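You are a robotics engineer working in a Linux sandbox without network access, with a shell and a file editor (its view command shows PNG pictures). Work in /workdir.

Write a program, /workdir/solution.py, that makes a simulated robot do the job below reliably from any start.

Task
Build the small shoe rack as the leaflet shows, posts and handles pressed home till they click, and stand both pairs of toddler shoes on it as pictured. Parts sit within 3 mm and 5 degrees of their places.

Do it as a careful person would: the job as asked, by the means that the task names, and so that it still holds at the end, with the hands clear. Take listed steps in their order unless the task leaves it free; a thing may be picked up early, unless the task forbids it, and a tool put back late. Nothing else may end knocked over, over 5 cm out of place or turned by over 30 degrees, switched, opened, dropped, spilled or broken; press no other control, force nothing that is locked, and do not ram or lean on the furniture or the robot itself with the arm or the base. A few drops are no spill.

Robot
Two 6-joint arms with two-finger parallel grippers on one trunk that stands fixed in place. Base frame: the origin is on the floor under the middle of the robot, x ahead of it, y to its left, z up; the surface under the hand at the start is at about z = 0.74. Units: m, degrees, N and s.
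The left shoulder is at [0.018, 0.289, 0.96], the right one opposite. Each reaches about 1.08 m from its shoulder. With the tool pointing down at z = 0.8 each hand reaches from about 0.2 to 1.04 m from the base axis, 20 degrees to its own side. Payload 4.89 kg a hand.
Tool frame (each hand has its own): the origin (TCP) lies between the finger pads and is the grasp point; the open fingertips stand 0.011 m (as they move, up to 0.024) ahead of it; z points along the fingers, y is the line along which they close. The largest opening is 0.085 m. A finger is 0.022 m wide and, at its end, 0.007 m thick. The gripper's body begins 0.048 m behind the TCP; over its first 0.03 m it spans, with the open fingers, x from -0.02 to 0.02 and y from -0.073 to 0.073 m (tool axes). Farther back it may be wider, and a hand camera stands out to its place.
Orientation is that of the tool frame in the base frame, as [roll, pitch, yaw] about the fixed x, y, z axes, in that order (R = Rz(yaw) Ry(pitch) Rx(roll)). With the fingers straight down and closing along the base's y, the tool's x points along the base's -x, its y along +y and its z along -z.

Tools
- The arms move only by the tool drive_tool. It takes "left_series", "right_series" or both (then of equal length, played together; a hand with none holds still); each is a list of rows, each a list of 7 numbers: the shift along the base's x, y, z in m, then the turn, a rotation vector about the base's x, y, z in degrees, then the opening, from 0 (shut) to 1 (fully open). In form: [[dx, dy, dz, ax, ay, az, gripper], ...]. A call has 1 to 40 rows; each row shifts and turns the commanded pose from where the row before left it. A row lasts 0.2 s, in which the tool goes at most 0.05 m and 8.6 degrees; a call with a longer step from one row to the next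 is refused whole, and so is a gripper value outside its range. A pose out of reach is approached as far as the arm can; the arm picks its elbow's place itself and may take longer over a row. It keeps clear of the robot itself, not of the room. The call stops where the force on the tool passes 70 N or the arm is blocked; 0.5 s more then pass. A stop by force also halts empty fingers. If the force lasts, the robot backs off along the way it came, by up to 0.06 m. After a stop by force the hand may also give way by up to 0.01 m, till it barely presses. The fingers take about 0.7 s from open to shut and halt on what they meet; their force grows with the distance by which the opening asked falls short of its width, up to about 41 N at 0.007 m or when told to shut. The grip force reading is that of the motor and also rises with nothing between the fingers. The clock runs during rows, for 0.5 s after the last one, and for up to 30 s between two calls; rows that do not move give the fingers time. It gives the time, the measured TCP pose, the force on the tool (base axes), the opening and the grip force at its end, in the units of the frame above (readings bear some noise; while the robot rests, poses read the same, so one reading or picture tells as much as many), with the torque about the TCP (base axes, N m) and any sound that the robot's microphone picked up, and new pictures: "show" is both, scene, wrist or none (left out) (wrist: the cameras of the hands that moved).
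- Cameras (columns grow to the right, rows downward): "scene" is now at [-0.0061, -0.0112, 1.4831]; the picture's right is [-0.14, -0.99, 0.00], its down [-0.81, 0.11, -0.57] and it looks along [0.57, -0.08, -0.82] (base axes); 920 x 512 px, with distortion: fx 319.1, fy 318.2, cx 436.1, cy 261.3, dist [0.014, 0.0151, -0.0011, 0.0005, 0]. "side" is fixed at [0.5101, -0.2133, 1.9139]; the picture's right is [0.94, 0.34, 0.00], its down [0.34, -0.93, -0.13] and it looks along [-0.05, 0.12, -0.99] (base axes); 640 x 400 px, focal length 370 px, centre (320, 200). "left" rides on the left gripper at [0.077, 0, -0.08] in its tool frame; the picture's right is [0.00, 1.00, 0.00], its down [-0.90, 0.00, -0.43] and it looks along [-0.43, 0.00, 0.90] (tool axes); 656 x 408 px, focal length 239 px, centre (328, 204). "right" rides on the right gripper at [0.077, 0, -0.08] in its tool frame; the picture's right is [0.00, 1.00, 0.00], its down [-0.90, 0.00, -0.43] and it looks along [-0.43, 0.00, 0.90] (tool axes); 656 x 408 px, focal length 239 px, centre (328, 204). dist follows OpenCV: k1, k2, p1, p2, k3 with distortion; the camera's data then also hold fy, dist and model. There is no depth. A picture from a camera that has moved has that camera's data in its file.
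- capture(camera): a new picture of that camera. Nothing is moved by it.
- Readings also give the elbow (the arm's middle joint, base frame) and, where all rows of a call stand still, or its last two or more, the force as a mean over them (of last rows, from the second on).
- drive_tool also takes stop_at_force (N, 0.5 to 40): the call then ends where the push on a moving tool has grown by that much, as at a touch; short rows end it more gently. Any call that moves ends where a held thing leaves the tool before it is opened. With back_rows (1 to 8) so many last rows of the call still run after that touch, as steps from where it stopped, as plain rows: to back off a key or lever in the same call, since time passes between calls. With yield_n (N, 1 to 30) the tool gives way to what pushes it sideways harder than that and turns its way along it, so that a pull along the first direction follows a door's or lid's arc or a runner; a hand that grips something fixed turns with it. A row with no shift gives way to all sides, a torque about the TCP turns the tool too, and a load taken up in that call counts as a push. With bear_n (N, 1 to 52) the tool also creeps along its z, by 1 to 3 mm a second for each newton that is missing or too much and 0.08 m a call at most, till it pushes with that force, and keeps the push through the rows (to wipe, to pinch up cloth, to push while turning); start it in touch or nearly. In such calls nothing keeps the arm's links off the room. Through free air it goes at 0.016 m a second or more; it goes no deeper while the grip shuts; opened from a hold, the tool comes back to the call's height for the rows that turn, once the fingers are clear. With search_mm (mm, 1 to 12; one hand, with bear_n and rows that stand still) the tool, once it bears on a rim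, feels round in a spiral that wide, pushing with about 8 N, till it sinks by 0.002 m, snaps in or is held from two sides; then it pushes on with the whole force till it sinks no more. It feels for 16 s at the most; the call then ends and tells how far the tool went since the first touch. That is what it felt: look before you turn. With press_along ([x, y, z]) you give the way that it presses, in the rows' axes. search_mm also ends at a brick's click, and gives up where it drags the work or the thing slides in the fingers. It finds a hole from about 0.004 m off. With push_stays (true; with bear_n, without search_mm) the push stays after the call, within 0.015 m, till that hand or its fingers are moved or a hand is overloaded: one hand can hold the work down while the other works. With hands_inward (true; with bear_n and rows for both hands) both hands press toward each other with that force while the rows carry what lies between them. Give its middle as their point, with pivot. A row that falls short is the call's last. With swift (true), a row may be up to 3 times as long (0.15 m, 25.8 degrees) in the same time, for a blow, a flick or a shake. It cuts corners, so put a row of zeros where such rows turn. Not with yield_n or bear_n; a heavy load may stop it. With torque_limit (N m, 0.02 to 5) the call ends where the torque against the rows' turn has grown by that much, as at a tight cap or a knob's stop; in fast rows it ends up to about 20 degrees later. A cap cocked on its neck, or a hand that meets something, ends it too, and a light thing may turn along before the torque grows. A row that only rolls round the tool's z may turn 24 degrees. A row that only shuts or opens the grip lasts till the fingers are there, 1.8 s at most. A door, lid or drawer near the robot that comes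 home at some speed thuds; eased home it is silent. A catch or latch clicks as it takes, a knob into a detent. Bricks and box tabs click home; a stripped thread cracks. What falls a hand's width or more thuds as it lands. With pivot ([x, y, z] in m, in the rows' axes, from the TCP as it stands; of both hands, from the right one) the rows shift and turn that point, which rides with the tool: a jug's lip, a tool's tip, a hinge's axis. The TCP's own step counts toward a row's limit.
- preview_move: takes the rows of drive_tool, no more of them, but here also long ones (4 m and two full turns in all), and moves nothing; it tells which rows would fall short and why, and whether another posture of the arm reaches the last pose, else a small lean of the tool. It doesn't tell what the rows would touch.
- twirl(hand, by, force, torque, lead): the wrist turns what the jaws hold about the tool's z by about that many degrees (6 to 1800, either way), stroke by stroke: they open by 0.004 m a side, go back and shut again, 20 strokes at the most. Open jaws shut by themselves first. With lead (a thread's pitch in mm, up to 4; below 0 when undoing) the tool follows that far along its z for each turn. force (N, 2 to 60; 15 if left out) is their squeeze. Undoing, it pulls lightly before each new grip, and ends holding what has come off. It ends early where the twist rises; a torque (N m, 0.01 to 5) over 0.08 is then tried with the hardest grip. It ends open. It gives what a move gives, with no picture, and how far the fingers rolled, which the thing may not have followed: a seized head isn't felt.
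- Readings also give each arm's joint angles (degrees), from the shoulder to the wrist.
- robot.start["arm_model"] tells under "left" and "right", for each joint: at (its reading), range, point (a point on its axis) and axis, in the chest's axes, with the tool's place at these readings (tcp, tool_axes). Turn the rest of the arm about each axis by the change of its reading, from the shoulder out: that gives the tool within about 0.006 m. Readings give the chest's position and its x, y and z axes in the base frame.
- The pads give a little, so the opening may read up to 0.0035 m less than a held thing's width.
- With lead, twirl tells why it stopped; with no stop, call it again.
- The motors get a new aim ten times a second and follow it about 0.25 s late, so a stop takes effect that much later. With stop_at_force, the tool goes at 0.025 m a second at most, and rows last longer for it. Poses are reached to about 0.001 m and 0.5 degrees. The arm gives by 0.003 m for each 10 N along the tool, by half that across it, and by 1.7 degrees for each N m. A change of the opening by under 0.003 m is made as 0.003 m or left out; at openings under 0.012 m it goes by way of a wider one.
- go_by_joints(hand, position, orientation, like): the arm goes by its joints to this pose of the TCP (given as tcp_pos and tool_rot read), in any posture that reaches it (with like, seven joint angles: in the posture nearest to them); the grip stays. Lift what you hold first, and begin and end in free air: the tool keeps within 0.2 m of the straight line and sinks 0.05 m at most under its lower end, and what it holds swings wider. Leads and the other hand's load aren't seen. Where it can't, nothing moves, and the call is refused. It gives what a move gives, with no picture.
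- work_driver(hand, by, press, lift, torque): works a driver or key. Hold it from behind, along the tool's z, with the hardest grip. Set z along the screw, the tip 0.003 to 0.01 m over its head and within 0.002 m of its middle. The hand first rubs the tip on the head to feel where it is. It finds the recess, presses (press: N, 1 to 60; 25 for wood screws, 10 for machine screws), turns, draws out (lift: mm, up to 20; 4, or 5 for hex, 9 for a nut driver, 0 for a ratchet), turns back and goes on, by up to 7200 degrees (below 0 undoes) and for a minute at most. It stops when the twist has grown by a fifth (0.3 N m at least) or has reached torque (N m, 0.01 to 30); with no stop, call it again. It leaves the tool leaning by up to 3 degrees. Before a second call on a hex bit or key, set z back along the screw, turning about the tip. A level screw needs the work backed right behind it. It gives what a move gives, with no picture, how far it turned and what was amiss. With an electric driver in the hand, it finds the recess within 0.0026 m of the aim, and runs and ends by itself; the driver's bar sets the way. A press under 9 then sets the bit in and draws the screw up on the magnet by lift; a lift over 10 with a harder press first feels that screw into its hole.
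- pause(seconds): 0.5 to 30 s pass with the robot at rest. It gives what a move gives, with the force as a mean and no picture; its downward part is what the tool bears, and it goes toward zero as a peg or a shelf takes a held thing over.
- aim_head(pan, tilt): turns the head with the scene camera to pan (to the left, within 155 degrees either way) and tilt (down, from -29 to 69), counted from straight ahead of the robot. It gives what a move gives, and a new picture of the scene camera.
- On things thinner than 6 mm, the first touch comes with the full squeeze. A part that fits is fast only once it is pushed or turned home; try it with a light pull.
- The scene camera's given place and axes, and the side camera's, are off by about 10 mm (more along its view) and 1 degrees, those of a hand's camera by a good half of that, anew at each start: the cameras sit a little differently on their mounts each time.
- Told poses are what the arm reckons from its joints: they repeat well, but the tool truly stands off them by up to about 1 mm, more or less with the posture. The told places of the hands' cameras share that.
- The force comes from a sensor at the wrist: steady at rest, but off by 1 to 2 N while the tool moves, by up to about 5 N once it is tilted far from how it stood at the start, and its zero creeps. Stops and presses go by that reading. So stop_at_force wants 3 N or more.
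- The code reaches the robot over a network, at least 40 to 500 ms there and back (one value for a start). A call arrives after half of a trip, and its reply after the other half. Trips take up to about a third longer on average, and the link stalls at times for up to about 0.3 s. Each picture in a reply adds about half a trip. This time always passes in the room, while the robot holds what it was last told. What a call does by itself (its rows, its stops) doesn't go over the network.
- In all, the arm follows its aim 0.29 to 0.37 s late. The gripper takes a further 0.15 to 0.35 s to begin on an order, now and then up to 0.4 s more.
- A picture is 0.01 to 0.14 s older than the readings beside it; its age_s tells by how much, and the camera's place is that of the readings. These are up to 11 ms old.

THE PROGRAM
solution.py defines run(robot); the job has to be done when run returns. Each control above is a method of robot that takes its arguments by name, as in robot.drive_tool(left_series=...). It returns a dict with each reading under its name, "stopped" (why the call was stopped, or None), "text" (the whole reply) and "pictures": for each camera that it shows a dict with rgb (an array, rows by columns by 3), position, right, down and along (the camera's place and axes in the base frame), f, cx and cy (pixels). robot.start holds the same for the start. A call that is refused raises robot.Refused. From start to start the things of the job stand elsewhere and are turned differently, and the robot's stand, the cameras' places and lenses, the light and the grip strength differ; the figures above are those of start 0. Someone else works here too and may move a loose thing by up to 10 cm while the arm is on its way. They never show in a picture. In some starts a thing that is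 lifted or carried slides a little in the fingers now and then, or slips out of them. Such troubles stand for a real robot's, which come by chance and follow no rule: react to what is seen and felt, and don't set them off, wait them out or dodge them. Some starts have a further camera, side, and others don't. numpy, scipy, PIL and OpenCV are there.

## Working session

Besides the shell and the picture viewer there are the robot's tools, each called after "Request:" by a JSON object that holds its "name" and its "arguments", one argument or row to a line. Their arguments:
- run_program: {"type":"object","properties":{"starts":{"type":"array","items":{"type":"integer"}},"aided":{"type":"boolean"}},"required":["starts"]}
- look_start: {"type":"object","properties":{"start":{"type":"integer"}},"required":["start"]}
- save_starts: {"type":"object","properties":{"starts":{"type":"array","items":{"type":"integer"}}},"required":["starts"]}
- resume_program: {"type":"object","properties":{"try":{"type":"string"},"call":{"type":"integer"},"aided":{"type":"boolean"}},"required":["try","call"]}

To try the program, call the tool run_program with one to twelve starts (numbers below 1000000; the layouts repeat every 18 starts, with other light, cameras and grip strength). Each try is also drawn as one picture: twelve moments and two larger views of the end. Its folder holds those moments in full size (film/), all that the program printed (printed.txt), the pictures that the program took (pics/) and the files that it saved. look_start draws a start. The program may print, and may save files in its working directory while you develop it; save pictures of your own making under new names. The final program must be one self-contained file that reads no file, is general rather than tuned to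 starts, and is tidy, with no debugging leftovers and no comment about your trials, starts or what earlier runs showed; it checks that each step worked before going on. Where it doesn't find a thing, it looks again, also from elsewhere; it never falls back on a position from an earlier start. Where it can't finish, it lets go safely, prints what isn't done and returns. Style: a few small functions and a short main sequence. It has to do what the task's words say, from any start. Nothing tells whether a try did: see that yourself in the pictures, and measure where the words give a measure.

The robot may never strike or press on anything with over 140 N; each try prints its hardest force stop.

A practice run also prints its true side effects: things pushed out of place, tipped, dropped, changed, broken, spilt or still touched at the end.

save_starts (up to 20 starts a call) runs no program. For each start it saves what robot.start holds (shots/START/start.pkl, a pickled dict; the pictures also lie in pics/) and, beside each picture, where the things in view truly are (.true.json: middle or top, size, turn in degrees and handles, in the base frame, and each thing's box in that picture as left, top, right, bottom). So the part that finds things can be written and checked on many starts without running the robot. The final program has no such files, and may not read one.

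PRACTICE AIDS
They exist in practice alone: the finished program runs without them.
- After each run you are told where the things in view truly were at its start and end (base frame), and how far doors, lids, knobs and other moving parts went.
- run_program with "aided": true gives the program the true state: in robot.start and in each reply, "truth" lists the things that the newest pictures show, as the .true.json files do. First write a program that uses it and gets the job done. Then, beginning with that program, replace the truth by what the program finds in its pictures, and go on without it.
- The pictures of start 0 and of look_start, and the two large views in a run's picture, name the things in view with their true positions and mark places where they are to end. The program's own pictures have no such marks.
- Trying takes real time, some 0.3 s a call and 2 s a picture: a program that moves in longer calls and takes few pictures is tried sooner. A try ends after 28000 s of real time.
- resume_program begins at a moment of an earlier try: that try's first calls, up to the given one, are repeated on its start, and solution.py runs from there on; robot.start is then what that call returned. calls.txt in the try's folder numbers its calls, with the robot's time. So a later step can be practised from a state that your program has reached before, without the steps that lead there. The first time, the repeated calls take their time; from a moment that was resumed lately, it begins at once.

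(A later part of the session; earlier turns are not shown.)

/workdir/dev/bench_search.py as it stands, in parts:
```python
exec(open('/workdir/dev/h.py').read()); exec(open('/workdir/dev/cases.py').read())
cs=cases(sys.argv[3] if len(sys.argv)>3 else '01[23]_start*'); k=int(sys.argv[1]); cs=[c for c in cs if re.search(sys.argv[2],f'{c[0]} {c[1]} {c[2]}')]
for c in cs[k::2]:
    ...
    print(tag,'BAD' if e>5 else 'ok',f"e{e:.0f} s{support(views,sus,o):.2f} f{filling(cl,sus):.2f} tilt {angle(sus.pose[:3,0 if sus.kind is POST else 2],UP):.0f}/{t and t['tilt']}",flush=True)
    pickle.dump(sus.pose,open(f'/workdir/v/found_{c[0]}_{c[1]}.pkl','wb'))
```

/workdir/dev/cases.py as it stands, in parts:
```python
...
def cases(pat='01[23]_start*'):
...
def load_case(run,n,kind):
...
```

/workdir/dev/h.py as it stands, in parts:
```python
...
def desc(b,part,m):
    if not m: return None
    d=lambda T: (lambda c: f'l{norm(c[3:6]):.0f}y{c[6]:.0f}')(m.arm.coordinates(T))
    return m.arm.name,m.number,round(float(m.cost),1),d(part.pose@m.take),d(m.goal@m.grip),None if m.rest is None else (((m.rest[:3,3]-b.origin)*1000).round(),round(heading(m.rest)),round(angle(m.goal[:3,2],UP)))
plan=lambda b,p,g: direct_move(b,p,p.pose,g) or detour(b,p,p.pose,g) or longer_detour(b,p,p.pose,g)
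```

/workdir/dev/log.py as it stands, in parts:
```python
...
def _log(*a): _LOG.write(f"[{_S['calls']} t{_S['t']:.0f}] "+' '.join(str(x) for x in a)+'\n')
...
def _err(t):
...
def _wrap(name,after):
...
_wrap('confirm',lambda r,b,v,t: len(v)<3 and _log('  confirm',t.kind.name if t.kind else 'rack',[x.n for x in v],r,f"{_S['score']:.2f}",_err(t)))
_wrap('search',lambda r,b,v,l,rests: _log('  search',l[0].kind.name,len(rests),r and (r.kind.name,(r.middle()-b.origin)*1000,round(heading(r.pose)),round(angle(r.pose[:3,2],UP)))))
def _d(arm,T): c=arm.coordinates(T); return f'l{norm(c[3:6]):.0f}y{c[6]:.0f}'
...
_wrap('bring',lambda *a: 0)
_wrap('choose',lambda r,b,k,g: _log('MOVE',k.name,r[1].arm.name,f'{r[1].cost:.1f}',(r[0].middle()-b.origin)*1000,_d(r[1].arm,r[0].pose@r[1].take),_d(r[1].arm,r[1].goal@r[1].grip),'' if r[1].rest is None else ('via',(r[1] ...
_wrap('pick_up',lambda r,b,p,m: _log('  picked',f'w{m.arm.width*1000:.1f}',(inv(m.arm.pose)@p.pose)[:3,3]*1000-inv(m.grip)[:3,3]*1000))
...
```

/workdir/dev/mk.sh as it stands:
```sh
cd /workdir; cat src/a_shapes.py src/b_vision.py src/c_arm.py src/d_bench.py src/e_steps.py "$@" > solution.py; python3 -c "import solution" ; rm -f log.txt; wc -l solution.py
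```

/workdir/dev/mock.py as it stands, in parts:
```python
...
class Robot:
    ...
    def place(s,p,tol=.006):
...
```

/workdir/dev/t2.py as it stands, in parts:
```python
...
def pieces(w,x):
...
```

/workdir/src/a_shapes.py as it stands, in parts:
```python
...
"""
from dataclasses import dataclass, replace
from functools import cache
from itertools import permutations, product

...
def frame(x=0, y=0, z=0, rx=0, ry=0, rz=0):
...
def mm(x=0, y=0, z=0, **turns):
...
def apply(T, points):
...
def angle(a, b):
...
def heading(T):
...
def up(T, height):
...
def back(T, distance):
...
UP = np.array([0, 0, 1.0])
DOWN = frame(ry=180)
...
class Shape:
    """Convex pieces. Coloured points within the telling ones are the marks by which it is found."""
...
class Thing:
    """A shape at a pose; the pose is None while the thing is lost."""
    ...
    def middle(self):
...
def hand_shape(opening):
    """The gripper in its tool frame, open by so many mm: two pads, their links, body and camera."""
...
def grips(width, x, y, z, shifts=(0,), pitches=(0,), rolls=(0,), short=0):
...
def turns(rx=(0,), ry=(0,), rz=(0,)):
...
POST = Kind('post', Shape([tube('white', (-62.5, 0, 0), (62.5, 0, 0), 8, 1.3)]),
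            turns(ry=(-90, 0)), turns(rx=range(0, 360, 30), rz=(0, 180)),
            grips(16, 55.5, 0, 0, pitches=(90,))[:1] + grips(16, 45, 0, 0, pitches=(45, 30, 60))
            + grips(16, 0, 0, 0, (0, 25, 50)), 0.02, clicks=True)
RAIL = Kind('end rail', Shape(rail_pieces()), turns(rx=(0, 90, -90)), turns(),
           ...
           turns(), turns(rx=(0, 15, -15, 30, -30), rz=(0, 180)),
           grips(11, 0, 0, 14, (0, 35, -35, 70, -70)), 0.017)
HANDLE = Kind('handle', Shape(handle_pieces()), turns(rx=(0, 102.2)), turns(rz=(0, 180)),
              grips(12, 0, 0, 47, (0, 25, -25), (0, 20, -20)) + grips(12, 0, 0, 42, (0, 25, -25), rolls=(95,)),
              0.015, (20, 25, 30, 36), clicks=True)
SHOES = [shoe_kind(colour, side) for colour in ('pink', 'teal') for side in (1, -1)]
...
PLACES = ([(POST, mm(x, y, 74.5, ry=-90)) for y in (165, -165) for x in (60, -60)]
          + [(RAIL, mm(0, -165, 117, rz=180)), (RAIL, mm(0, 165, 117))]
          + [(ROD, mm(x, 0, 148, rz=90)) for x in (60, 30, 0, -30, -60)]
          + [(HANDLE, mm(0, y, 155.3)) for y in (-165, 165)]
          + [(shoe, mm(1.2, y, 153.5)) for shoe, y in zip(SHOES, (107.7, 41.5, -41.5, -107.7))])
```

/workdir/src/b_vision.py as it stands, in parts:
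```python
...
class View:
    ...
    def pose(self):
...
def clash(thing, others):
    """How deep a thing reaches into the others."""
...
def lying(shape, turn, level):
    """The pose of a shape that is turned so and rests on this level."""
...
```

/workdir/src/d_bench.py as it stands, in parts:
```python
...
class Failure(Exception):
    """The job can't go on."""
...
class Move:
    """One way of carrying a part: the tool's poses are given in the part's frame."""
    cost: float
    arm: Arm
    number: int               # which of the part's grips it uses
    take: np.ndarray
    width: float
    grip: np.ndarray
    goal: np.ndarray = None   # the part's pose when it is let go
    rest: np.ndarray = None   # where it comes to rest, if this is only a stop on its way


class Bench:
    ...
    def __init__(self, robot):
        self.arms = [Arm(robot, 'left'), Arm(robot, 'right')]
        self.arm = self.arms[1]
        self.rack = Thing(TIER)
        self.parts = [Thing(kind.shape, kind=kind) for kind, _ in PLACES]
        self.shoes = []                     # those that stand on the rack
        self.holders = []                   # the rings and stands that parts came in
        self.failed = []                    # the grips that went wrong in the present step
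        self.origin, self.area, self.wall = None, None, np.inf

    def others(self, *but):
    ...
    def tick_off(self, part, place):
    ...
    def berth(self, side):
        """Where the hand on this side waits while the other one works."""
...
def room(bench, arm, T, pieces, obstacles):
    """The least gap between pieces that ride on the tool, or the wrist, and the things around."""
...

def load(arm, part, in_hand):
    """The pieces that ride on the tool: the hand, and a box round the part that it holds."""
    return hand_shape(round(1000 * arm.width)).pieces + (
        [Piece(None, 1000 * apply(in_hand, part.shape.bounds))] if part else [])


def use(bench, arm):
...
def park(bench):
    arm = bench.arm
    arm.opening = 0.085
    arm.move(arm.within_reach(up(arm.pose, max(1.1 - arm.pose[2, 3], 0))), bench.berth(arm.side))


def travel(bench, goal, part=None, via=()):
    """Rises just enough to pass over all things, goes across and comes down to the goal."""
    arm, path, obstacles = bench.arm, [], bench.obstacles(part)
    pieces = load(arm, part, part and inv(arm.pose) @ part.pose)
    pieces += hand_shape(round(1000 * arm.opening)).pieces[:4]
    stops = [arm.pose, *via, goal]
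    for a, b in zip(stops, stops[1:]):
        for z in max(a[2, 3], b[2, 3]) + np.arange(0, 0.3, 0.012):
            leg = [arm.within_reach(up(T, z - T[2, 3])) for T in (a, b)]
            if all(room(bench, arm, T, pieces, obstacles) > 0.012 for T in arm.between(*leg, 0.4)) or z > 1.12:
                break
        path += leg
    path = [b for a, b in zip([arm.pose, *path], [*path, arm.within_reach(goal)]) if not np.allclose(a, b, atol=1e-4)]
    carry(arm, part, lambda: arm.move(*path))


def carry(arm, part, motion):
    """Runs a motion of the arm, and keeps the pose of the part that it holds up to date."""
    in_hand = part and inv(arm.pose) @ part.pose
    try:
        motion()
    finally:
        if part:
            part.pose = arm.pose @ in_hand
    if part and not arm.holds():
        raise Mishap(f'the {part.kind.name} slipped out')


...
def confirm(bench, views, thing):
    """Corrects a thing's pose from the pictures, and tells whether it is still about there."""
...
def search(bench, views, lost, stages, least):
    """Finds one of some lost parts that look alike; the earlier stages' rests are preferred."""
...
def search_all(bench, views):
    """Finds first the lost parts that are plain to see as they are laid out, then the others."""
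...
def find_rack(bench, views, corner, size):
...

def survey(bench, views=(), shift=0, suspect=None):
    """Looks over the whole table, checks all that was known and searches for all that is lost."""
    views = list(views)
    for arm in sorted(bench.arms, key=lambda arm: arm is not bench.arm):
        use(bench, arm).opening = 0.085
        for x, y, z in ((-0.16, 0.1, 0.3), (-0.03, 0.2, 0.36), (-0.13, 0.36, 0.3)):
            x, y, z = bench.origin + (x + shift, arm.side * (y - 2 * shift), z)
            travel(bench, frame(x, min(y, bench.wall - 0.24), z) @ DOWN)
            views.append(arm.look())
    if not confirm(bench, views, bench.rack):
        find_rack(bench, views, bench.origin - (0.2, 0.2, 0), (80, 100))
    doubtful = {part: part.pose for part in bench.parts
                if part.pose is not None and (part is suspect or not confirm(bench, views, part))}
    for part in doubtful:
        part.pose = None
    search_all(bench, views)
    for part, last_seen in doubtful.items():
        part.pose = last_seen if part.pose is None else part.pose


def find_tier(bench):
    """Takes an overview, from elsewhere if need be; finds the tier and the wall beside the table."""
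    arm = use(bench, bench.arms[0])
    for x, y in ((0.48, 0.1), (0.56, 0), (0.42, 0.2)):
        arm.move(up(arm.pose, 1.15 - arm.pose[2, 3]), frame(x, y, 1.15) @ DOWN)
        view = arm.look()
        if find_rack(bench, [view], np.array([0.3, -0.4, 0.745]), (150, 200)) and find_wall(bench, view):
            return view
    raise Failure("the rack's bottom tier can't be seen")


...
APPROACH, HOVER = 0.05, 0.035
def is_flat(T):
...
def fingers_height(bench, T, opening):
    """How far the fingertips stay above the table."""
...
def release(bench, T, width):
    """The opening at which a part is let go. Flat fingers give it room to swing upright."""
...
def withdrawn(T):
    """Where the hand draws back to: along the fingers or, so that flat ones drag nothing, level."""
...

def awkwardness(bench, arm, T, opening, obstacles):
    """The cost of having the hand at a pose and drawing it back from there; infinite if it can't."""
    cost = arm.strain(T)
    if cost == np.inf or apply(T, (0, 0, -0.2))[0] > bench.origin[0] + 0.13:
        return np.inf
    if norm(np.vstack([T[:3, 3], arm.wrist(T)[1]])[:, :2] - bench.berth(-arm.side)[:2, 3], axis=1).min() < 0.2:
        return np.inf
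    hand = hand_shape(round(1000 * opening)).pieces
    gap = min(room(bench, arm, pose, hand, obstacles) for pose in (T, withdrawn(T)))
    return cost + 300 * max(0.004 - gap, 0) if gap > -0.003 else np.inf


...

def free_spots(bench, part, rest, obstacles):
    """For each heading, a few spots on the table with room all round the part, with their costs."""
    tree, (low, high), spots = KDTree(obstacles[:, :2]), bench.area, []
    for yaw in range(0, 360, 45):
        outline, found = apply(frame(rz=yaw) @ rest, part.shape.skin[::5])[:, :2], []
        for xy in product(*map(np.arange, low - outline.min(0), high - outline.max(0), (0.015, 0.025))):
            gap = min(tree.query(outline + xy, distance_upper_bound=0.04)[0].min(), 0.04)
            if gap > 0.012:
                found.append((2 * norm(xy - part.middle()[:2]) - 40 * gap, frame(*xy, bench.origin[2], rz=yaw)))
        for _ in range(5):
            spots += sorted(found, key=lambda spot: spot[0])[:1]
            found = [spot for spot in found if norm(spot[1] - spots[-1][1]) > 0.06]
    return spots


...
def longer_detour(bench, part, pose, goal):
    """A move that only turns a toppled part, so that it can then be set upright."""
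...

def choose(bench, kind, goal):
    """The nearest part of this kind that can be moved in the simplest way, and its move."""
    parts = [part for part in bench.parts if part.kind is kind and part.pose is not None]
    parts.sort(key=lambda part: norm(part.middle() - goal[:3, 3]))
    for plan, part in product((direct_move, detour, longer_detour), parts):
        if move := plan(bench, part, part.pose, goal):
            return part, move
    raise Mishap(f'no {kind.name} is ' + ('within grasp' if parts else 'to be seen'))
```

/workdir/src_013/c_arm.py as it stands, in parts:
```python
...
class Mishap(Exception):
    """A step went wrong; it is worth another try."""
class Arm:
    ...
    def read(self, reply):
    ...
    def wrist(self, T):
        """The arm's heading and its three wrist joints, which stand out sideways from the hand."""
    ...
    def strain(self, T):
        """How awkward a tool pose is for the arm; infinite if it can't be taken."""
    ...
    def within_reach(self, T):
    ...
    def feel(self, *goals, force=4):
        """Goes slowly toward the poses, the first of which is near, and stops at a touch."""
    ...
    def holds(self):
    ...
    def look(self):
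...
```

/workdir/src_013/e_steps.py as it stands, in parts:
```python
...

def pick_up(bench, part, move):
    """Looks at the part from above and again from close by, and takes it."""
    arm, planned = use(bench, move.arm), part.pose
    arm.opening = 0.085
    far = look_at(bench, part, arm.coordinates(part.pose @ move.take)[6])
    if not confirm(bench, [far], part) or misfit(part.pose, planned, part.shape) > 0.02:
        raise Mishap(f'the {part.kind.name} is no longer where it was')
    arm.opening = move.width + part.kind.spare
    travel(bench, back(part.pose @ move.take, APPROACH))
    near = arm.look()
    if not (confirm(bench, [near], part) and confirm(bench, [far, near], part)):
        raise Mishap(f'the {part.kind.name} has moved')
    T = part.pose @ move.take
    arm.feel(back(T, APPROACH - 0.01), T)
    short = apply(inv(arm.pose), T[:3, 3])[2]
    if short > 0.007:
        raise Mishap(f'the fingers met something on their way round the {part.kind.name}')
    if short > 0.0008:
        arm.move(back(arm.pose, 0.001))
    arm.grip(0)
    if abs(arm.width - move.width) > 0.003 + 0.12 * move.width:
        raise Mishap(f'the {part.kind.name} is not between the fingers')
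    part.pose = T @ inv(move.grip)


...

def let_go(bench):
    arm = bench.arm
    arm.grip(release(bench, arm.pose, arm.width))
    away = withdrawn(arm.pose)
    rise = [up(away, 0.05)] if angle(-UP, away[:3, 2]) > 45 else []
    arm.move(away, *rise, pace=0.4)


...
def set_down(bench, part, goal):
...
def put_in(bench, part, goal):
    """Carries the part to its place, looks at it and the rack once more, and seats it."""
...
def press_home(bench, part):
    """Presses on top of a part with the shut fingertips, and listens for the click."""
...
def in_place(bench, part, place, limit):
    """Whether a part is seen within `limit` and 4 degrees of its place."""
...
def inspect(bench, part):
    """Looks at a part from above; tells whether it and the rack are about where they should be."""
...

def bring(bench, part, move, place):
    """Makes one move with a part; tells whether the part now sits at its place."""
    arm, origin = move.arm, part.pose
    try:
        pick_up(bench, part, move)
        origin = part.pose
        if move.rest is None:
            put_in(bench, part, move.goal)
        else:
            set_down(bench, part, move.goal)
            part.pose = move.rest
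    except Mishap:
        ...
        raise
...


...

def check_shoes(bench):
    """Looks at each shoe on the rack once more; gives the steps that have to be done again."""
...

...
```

```bash
cd /workdir && python3 - <<'E'
def sub(s,a,b):
    assert s.count(a)==1,(a,s.count(a)); return s.replace(a,b)
p='src/a_shapes.py'; s=open(p).read()
s=sub(s,"from dataclasses import","from contextlib import suppress\nfrom dataclasses import")
s=sub(s,"""turns(rx=range(0, 360, 30), rz=(0, 180)),
            grips(16, 55.5, 0, 0, pitches=(90,))[:1] + grips(16, 45, 0, 0, pitches=(45, 30, 60))
            + grips(16, 0, 0, 0, (0, 25, 50)), 0.02, clicks=True)""","""turns(rx=range(0, 360, 30)),
            grips(16, 55.5, 0, 0, pitches=(90,))[:1] + grips(16, 45, 0, 0, pitches=(45, 30, 60))
            + grips(16, -42, 0, 0, pitches=(-30, -40), short=19) + grips(16, 0, 0, 0, (0, 25, -25, 50, -50)),
            0.02, clicks=True)""")
s=sub(s,"(0, 35, -35, 70, -70))","(0, 35, -35, 70, -70, 105, -105, 135, -135))")
s=sub(s,"""              grips(12, 0, 0, 47, (0, 25, -25), (0, 20, -20)) + grips(12, 0, 0, 42, (0, 25, -25), rolls=(95,)),
              0.015,""","""              grips(12, 0, 0, 47, (0, 25, -25), (0, 20, -20))
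              + grips(12, 0, 0, 42, (0, 25, -25), rolls=(95, 82)), 0.015,""")
open(p,'w').write(s)

p='src/d_bench.py'; s=open(p).read()
s=sub(s,'''    """One way of carrying a part: the tool's poses are given in the part's frame."""
    cost: float
    arm: Arm
    number: int               # which of the part's grips it uses
    take: np.ndarray
    width: float
    grip: np.ndarray
''','''    """One way of carrying or pushing a part: the tool's poses are given in the part's frame."""
    cost: float
    arm: Arm
    number: int               # which of the part's grips it uses
    take: np.ndarray
    opening: float
    width: float              # 0 for a push
    grip: np.ndarray
''')
s=sub(s,"""        self.origin, self.area, self.wall = None, None, np.inf
""","""        self.origin = np.array([0.5, 0, 0.75])   # the tier's first place; till it is seen, a near one
        self.area, self.wall, self.shifts = None, np.inf, cycle((0, 0.03, -0.03))
""")
s=sub(s,'''def load(arm''','''def allowed(bench, T):
    """A tool pose drawn in to the arm's reach, and lowered till the wrist clears the wall shelf."""
    T = bench.arm.within_reach(T)
    joints = bench.arm.wrist(T)[1] - bench.origin
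    return up(T, min(0.564 - max(joints @ (0.5, 0, 1)), 0))


def load(arm''')
s=sub(s,"""    arm.move(arm.within_reach(up(arm.pose, max(1.1 - arm.pose[2, 3], 0))), bench.berth(arm.side))
""","""    top = allowed(bench, up(arm.pose, 1.1 - arm.pose[2, 3]))
    arm.move(top if top[2, 3] > arm.pose[2, 3] else arm.pose, bench.berth(arm.side))
""")
s=sub(s,"leg = [arm.within_reach(up(T, z - T[2, 3])) for T in (a, b)]","leg = [allowed(bench, up(T, z - T[2, 3])) for T in (a, b)]")
s=sub(s,"[*path, arm.within_reach(goal)])","[*path, allowed(bench, goal)])")
s=sub(s,"""            part.pose = arm.pose @ in_hand
""","""            part.pose = arm.pose @ in_hand if arm.holds() else None
""")
a=s.index("def survey("); b=s.index("def find_tier(")
s=s[:a]+'''def look_around(bench):
    """Pictures of the whole table, from somewhat other places than the last time."""
    shift, views = next(bench.shifts), []
    for arm in sorted(bench.arms, key=lambda arm: arm is not bench.arm):
        use(bench, arm).opening = 0.085
        for x, y, z in ((-0.16, 0.1, 0.3), (-0.03, 0.2, 0.34), (-0.13, 0.36, 0.3)):
            x, y, z = bench.origin + (x + shift, arm.side * (y - 2 * shift), z)
            travel(bench, frame(x, min(y, bench.wall - 0.24), z) @ DOWN)
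            views.append(arm.look())
    return views


def survey(bench, views=(), suspect=None):
    """Checks all that was known and searches for all that is lost, looking again while any is."""
    views = [*views, *look_around(bench)]
    if not confirm(bench, views, bench.rack):
        find_rack(bench, views, bench.origin - (0.2, 0.2, 0), (80, 100))
    doubtful = {part: part.pose for part in bench.parts
                if part.pose is not None and (part is suspect or not confirm(bench, views, part))}
    for part in doubtful:
        part.pose = None
    search_all(bench, views)
    for _ in range(2):
        if any(part.pose is None for part in bench.parts):
            views += look_around(bench)
            search_all(bench, views)
    for part, last_seen in doubtful.items():
        part.pose = last_seen if part.pose is None else part.pose


'''+s[b:]
s=sub(s,"""((0.48, 0.1), (0.56, 0), (0.42, 0.2)):
        arm.move(up(arm.pose, 1.15 - arm.pose[2, 3]), frame(x, y, 1.15) @ DOWN)""","""((0.48, 0.1), (0.42, 0.2), (0.5, 0)):
        arm.move(frame(x, y, 1.15) @ DOWN)""")
a=s.index("def awkwardness("); b=s.index("def free_spots(")
s=s[:a]+'''def awkwardness(bench, arm, T, opening, obstacles, least=-0.003):
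    """The cost of having the hand at a pose and drawing it back from there; infinite if it can't."""
    cost = arm.strain(T)
    if cost == np.inf or apply(T, (0, 0, -0.2))[0] > bench.origin[0] + 0.13:
        return np.inf
    joints = np.vstack([T[:3, 3], arm.wrist(T)[1]])
    if norm(joints[:, :2] - bench.berth(-arm.side)[:2, 3], axis=1).min() < 0.2:
        return np.inf
    hand = hand_shape(round(1000 * opening)).pieces
    gap = min(room(bench, arm, pose, hand, obstacles) for pose in (T, withdrawn(T)))
    crossing = max(0, *-arm.side * joints[:, 1] - 0.25)
    return cost + 20 * crossing + 300 * max(0.004 - gap, 0) if gap > least else np.inf


def ways_to_take(bench, part, pose):
    """For each arm and grip, the easiest way of taking the part as it lies at this pose."""
    kind, obstacles, moves = part.kind, bench.obstacles(part), []
    leans = [mm(z=30, rx=a) @ mm(z=-30) for a in ((0, 10, -10, 20, -20) if kind.shoe else (0,))]
    for arm, (number, (grip, width)) in product(bench.arms, enumerate(kind.grips)):
        ways = []
        for twin, lean, narrow in product(kind.twins, leans, (0, 0.6)):
            T, opening = pose @ twin @ lean @ grip, width + kind.spare * (1 - narrow)
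            if not is_flat(T) and ((sunk := -fingers_height(bench, T, width)) < 0 or abs(T[2, 1]) < 0.2):
                short = max(sunk, 0) / -T[2, 2]
                cost = awkwardness(bench, arm, back(T, short), opening, obstacles, -0.003 * part.shape.soft)
                cost += 15 * abs(grip[0, 3] - kind.grips[0][0][0, 3]) + 0.3 * (arm is not bench.arm)
                cost += narrow + bench.failed.count((arm, number))
                take = back(twin @ lean @ grip, short)
                ways.append(Move(cost, arm, number, take, opening, width, back(grip, short)))
        moves += sorted(ways, key=lambda move: move.cost)[:1]
    return [move for move in moves if move.cost < np.inf]


def ways_to_put(bench, part, takes, goal, obstacles):
    """The moves that bring a part to a goal, the easiest first."""
    moves = []
    for move, twin in product(takes, part.kind.twins):
        T = goal @ twin @ move.grip
        if T[2, 2] < 0:
            cost = awkwardness(bench, move.arm, T, release(bench, T, move.width), obstacles)
            moves.append(replace(move, cost=move.cost + cost, goal=goal @ twin))
    return sorted((move for move in moves if move.cost < np.inf), key=lambda move: move.cost)


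'''+s[b:]
a=s.index("def choose(")
s=s[:a]+'''def ways_to_push(bench, part, way):
    """The moves that push a part with the shut fingertips along a level line from its end."""
    others, obstacles, moves = bench.others(part), bench.obstacles(part), []
    line = frame(*part.middle()[:2], part.skin()[:, 2].min() + 0.003, rz=way)
    skin, (low, high) = apply(inv(line), part.skin()), bench.area
    tips = [frame(skin[:, 0].min() - 0.012) @ lying(Shape(hand_shape(0).pieces[:2]), turn @ frame(rz=yaw) @ DOWN, 0)
            @ frame() for turn, yaw in product(turns(rx=(0, 25, -25, 45, -45)), (0, 90, 180, 270))]
    for distance in np.arange(0.015, 0.11, 0.015):
        moved = Thing(part.shape, line @ frame(distance) @ inv(line) @ part.pose)
        if clash(moved, others) > clash(part, others) + 0.002 or not low[0] < moved.middle()[0] < high[0]:
            break
    return moves


def choose(bench, kind, goal):
    """A part of this kind and its move: first one that lies on the rack, then by the simplest way."""
    parts = [part for part in bench.parts if part.kind is kind and part.pose is not None]
    parts.sort(key=lambda part: norm(part.middle() - goal[:3, 3]))
    in_the_way = [part for part in parts
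                  if (abs(apply(inv(bench.rack.pose), part.skin())[:, :2]) < (0.07, 0.17)).all(1).any()]
    for some in (in_the_way, [part for part in parts if part not in in_the_way]):
        for plan, part in product((direct_move, detour, longer_detour, push_free), some):
            if move := plan(bench, part, part.pose, goal):
                return part, move
    raise Mishap(f'no {kind.name} is ' + ('within grasp' if parts else 'to be seen'))
'''
a=s.index("def ways_to_push("); b=s.index("def choose(")
s=s[:a]+'''def ways_to_push(bench, part, pose, way):
    """Moves that push a part from its end with the shut fingertips, level and ever farther that way."""
    others, obstacles, skin = bench.others(part), bench.obstacles(part), apply(pose, part.shape.skin)
    line, pads = frame(*skin.mean(0)[:2], skin[:, 2].min() + 0.003, rz=way), Shape(hand_shape(0).pieces[:2])
    moves = []
    for arm, roll, yaw in product(bench.arms, (0, 20, -20, 40, -40), (0, 90, 180, 270)):
        turn = frame(rx=roll) @ frame(z=0.024, rz=yaw) @ DOWN
        reach = apply(inv(line), skin)[:, 0].min() - apply(turn, pads.skin)[:, 0].max()
        take, grip = (inv(pose) @ line @ frame(x) @ lying(pads, turn, 0) for x in (reach - 0.006, reach))
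        moves.append(Move(awkwardness(bench, arm, pose @ take, 0, obstacles, 0), arm, -1, take, 0, 0, grip))
    for distance in np.arange(0.015, 0.11, 0.015):
        moved = Thing(part.shape, line @ frame(distance) @ inv(line) @ pose)
        moves = [replace(move, cost=max(move.cost, awkwardness(bench, move.arm, moved.pose @ move.grip, 0, obstacles, 0)),
                         rest=moved.pose) for move in moves if move.cost < np.inf]
        inside = (bench.area[0] < moved.middle()[:2]).all() and (moved.middle()[:2] < bench.area[1]).all()
        if not (inside and clash(moved, others) < clash(part, others) + 0.002):
            return
        yield from sorted((move for move in moves if move.cost < np.inf), key=lambda move: move.cost)[:1]


def push_free(bench, part, pose, goal):
    """The push that leaves a hemmed-in part where it is easiest to take."""
    def ease(move):
        return move.cost + min((take.cost for take in ways_to_take(bench, part, move.rest)), default=np.inf)

    moves = [move for turn in (0, 180) for move in ways_to_push(bench, part, pose, heading(pose) + turn)]
    return next((move for move in sorted(moves, key=ease) if abs(pose[2, 0]) < 0.4
                 and any(plan(bench, part, move.rest, goal) for plan in (direct_move, detour))), None)


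'''+s[b:]
open(p,'w').write(s)
p='src/a_shapes.py'; s=open(p).read()
s=sub(s,"import permutations, product","import cycle, permutations, product"); open(p,'w').write(s)

p='src/e_steps.py'; s=open(p).read()
s=sub(s,'''def pick_up(bench, part, move):
    """Looks at the part from above and again from close by, and takes it."""
    arm, planned = use(bench, move.arm), part.pose
''','''def approach(bench, part, move):
    """Looks at the part from above and brings the hand near it; gives the picture."""
    arm, planned = use(bench, move.arm), part.pose
''')
s=sub(s,'''    arm.opening = move.width + part.kind.spare
    travel(bench, back(part.pose @ move.take, APPROACH))
    near = arm.look()
''','''    arm.opening = move.opening
    travel(bench, back(part.pose @ move.take, APPROACH))
    return far


def push(bench, part, move):
    arm, shift = move.arm, frame(*(move.rest - part.pose)[:3, 3])
    approach(bench, part, move)
    T = part.pose @ move.take
    arm.feel(back(T, APPROACH - 0.01), T)
    arm.feel(T, shift @ part.pose @ move.grip, force=10)
    part.pose = arm.pose @ inv(move.grip)
    arm.move(arm.pose @ inv(move.grip) @ move.take, withdrawn(part.pose @ move.take), pace=0.4)


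def pick_up(bench, part, move):
    """Looks at the part once more from close by, and takes it."""
    arm, far = move.arm, approach(bench, part, move)
    near = arm.look()
''')
s=sub(s,"arm.move(arm.pose @ inv(move.grip) @ move.take, withdrawn","arm.move(part.pose @ move.take, withdrawn")
s=sub(s,"    away = withdrawn(arm.pose)\n","    away = allowed(bench, withdrawn(arm.pose))\n")
a=s.index("def bring("); b=s.index("def check_shoes(")
s=s[:a]+'''def transfer(bench, part, move):
    """Carries a part to its place or to a stop on its way; if that fails, sets it back."""
    arm, origin = move.arm, part.pose
    try:
        pick_up(bench, part, move)
        origin = part.pose
        if move.rest is None:
            put_in(bench, part, move.goal)
        else:
            set_down(bench, part, move.goal)
            part.pose = move.rest
    except Mishap:
        bench.failed.append((arm, move.number))
        if arm.holds() and abs(arm.width - move.width) < 0.01:
            set_down(bench, part, origin)
        raise


def bring(bench, part, move, place):
    """Makes one move with a part; tells whether the part now sits at its place."""
    (transfer if move.width else push)(bench, part, move)
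    if part.kind.clicks and move.rest is None and 'snap' in move.arm.heard:
        return True
    if not inspect(bench, part):
        raise Mishap(f'the {part.kind.name} is not where it was let go')
    if not in_place(bench, part, place, 0.0023 if part.kind.shoe else 0.004):
        return False
    if not part.kind.clicks or press_home(bench, part):
        return True
    if part.kind is POST:   # it clicks one way up only, though its ends look alike
        part.pose = part.pose @ frame(rz=180)
    return False


# ---------------------------------------------------------------- the job

def fit(bench, kind, place):
    """Gets a part of this kind to its place. After a mishap it looks for all things anew."""
    bench.failed, part, upset = [], None, False
    for _ in range(12):
        try:
            if upset:
                let_go(bench)
                survey(bench, suspect=part)
            upset, part = False, None
            part, move = choose(bench, kind, bench.rack.pose @ place)
            if bring(bench, part, move, place):
                return bench.tick_off(part, place)
        except Mishap as mishap:
            print(f'{kind.name}: {mishap}; looking again')
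            upset = True
    raise Failure(f'the {kind.name} could not be put in its place')


'''+s[b:]
s=sub(s,"""        let_go(bench)
    park(bench)
""","""        with suppress(Mishap):
            let_go(bench)
    with suppress(Mishap):
        park(bench)
""")
open(p,'w').write(s)
s=open('dev/h.py').read()
s=s.replace("or longer_detour(b,p,p.pose,g)","or longer_detour(b,p,p.pose,g) or push_free(b,p,p.pose,g)").replace("d(m.goal@m.grip),","d((m.rest if m.goal is None else m.goal)@m.grip),'PUSH' if not m.width else round(1000*(m.opening-m.width)),").replace("round(angle(m.goal[:3,2],UP)))","m.goal is not None and round(angle(m.goal[:3,2],UP)))")
open('dev/h.py','w').write(s)
s=open('dev/log.py').read()
s=s.replace("_d(r[1].arm,r[1].goal@r[1].grip),","_d(r[1].arm,r[1].goal@r[1].grip) if r[1].width else 'PUSH',")
s=s.replace("""_wrap('search',lambda r,b,v,l,rests: _log('  search',l[0].kind.name,len(rests),r and (r.kind.name,(r.middle()-b.origin)*1000,round(heading(r.pose)),round(angle(r.pose[:3,2],UP)))))""",
"""_wrap('search',lambda r,b,v,l,st,least: _log('  search',l[0].kind.name,len(st),[(r.kind.name,(r.middle()-b.origin)*1000,round(heading(r.pose)),round(angle(r.pose[:3,2],UP)),_err(r)) for r in l if r.pose is not None]))""")
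open('dev/log.py','w').write(s)
E
cat > dev/bench_plan.py <<'E'
exec(open('/workdir/dev/h.py').read()); exec(open('/workdir/dev/cases.py').read())
cs=cases(sys.argv[3] if len(sys.argv)>3 else '01[23]_start*'); k=int(sys.argv[1]); cs=[c for c in cs if re.search(sys.argv[2],f'{c[0]} {c[1]} {c[2]}')]
for c in cs[k::2]:
    f=f'/workdir/v/found_{c[0]}_{c[1]}.pkl'
    if not os.path.exists(f): continue
    views,b,sus,t=load_case(*c[:3]); sus.pose=pickle.load(open(f,'rb'))
    done=[(k_,pl) for k_,pl in views[-1].d['built']]; place=[pl for k_,pl in PLACES if k_ is sus.kind and not any(n==k_.name and np.allclose(pl,q) for n,q in done)][0]
    for flip in ((0,180) if sus.kind is POST and abs(sus.pose[2,0])<.5 else (0,)):
        sus.pose=sus.pose@frame(rz=flip); t0=time.time(); m=plan(b,sus,b.rack.pose@place); d=desc(b,sus,m)
        if not m or m.rest is not None or m.cost>3: print(c[0][2:].replace('_start','_'),c[1],c[2][-7:],((sus.middle()-b.origin)*1000).round(),f'{time.time()-t0:.0f}s',str(d).replace('array','').replace('  ',' '),flush=True)
E
export OMP_NUM_THREADS=1; P='29 175|31 40'; python3 dev/bench_search.py 0 "$P" & python3 dev/bench_search.py 1 "$P"; wait; P=.;  python3 dev/bench_plan.py 0 "$P" > /tmp/s0 2>&1 & python3 dev/bench_plan.py 1 "$P" > /tmp/s1 2>&1; wait; cat /tmp/s0 /tmp/s1 | sort
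```

```text
3_31 40 post r9 13s ok e0 s0.94 f0.80 tilt 79/77
3_29 175 al shoe r15 79s ok e0 s0.78 f0.70 tilt 100/102
3_20 34 post [-37. 225.   8.] 0s ('left', 4, 5.4, 'l30y15', 'l60y60', 20, None)
3_20 34 post [-37. 225.   8.] 3s ('left', 19, 0.7, 'l0y15', 'l0y-45', 20, (([-48., 399.,  8.]), -45, 0))
3_21 39 nd rail [-196.  196.   13.] 2s ('left', 25, 3.3, 'l0y-24', 'l66y45', 18, (([-202., 162.,  0.]), -135, 24))
3_22 23 post [  8. 190.   8.] 2s ('left', 13, 0.9, 'l0y2', 'l0y-0', 20, (([-159.,  83.,  8.]), 0, 0))
3_22 23 post [  8. 190.   8.] 2s ('left', 16, 1.2, 'l0y2', 'l0y-0', 20, (([ 6., 208.,  8.]), 180, 0))
3_24 160 al shoe [-236.    0.   21.] 2s ('left', -1, 0.6, 'l0y-39', 'l0y-39', 'PUSH', (([-220., -28.,  37.]), 51, False))
3_24 26 post [-79. 102.  24.] 1s ('left', 5, 5.2, 'l43y72', 'l30y-0', 20, None)
3_24 26 post [-79. 102.  24.] 5s ('left', 17, 1.3, 'l17y-108', 'l0y0', 8, (([-80., 358.,  8.]), 0, 0))
3_26 59 rod [ -33. -219.    5.] 1s None
3_27 79 handle [  -2. -243.   16.] 1s ('right', 25, 3.0, 'l2y-1', 'l62y45', 15, (([ -90., -343.,  0.]), 45, 20))
3_28 136 al shoe [101.  31.  60.] 0s None
3_28 98 handle [-193. -210.   10.] 2s ('right', 27, 3.7, 'l7y6', 'l75y45', 15, (([-225., -174.,  0.]), -135, 20))
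3_29 175 al shoe [ -29. -116.  176.] 2s ('right', 12, 5.5, 'l10y-35', 'l65y45', 22, (([-213., -146.,  -2.]), 45, 25))
3_29 32 post [-133.  -73.    8.] 0s ('right', 3, 6.6, 'l30y-27', 'l60y-0', 8, None)
3_29 32 post [-133.  -73.    8.] 2s ('left', 20, 2.2, 'l0y-27', 'l0y90', 8, (([-107., -12.,  8.]), -90, 0))
3_30 34 post [-131.   92.    8.] 5s ('left', 13, -0.2, 'l0y12', 'l0y-0', 20, (([-109., 358.,  8.]), 0, 0))
3_30 34 post [-131.   92.    8.] 6s ('left', 16, 0.5, 'l0y12', 'l0y-0', 20, (([-49., 358.,  8.]), 180, 0))
3_30 80 post [-105. -156.   14.] 3s None
3_30 80 post [-105. -156.   14.] 4s None
3_31 40 post [ -17. -231.   22.] 3s ('right', 14, 3.3, 'l11y-53', 'l0y-0', 20, (([-198., 131.,  8.]), 180, 0))
3_31 40 post [ -17. -231.   22.] 3s ('right', 15, 4.4, 'l11y-53', 'l0y90', 20, (([-103., -14.,  8.]), 90, 0))
```

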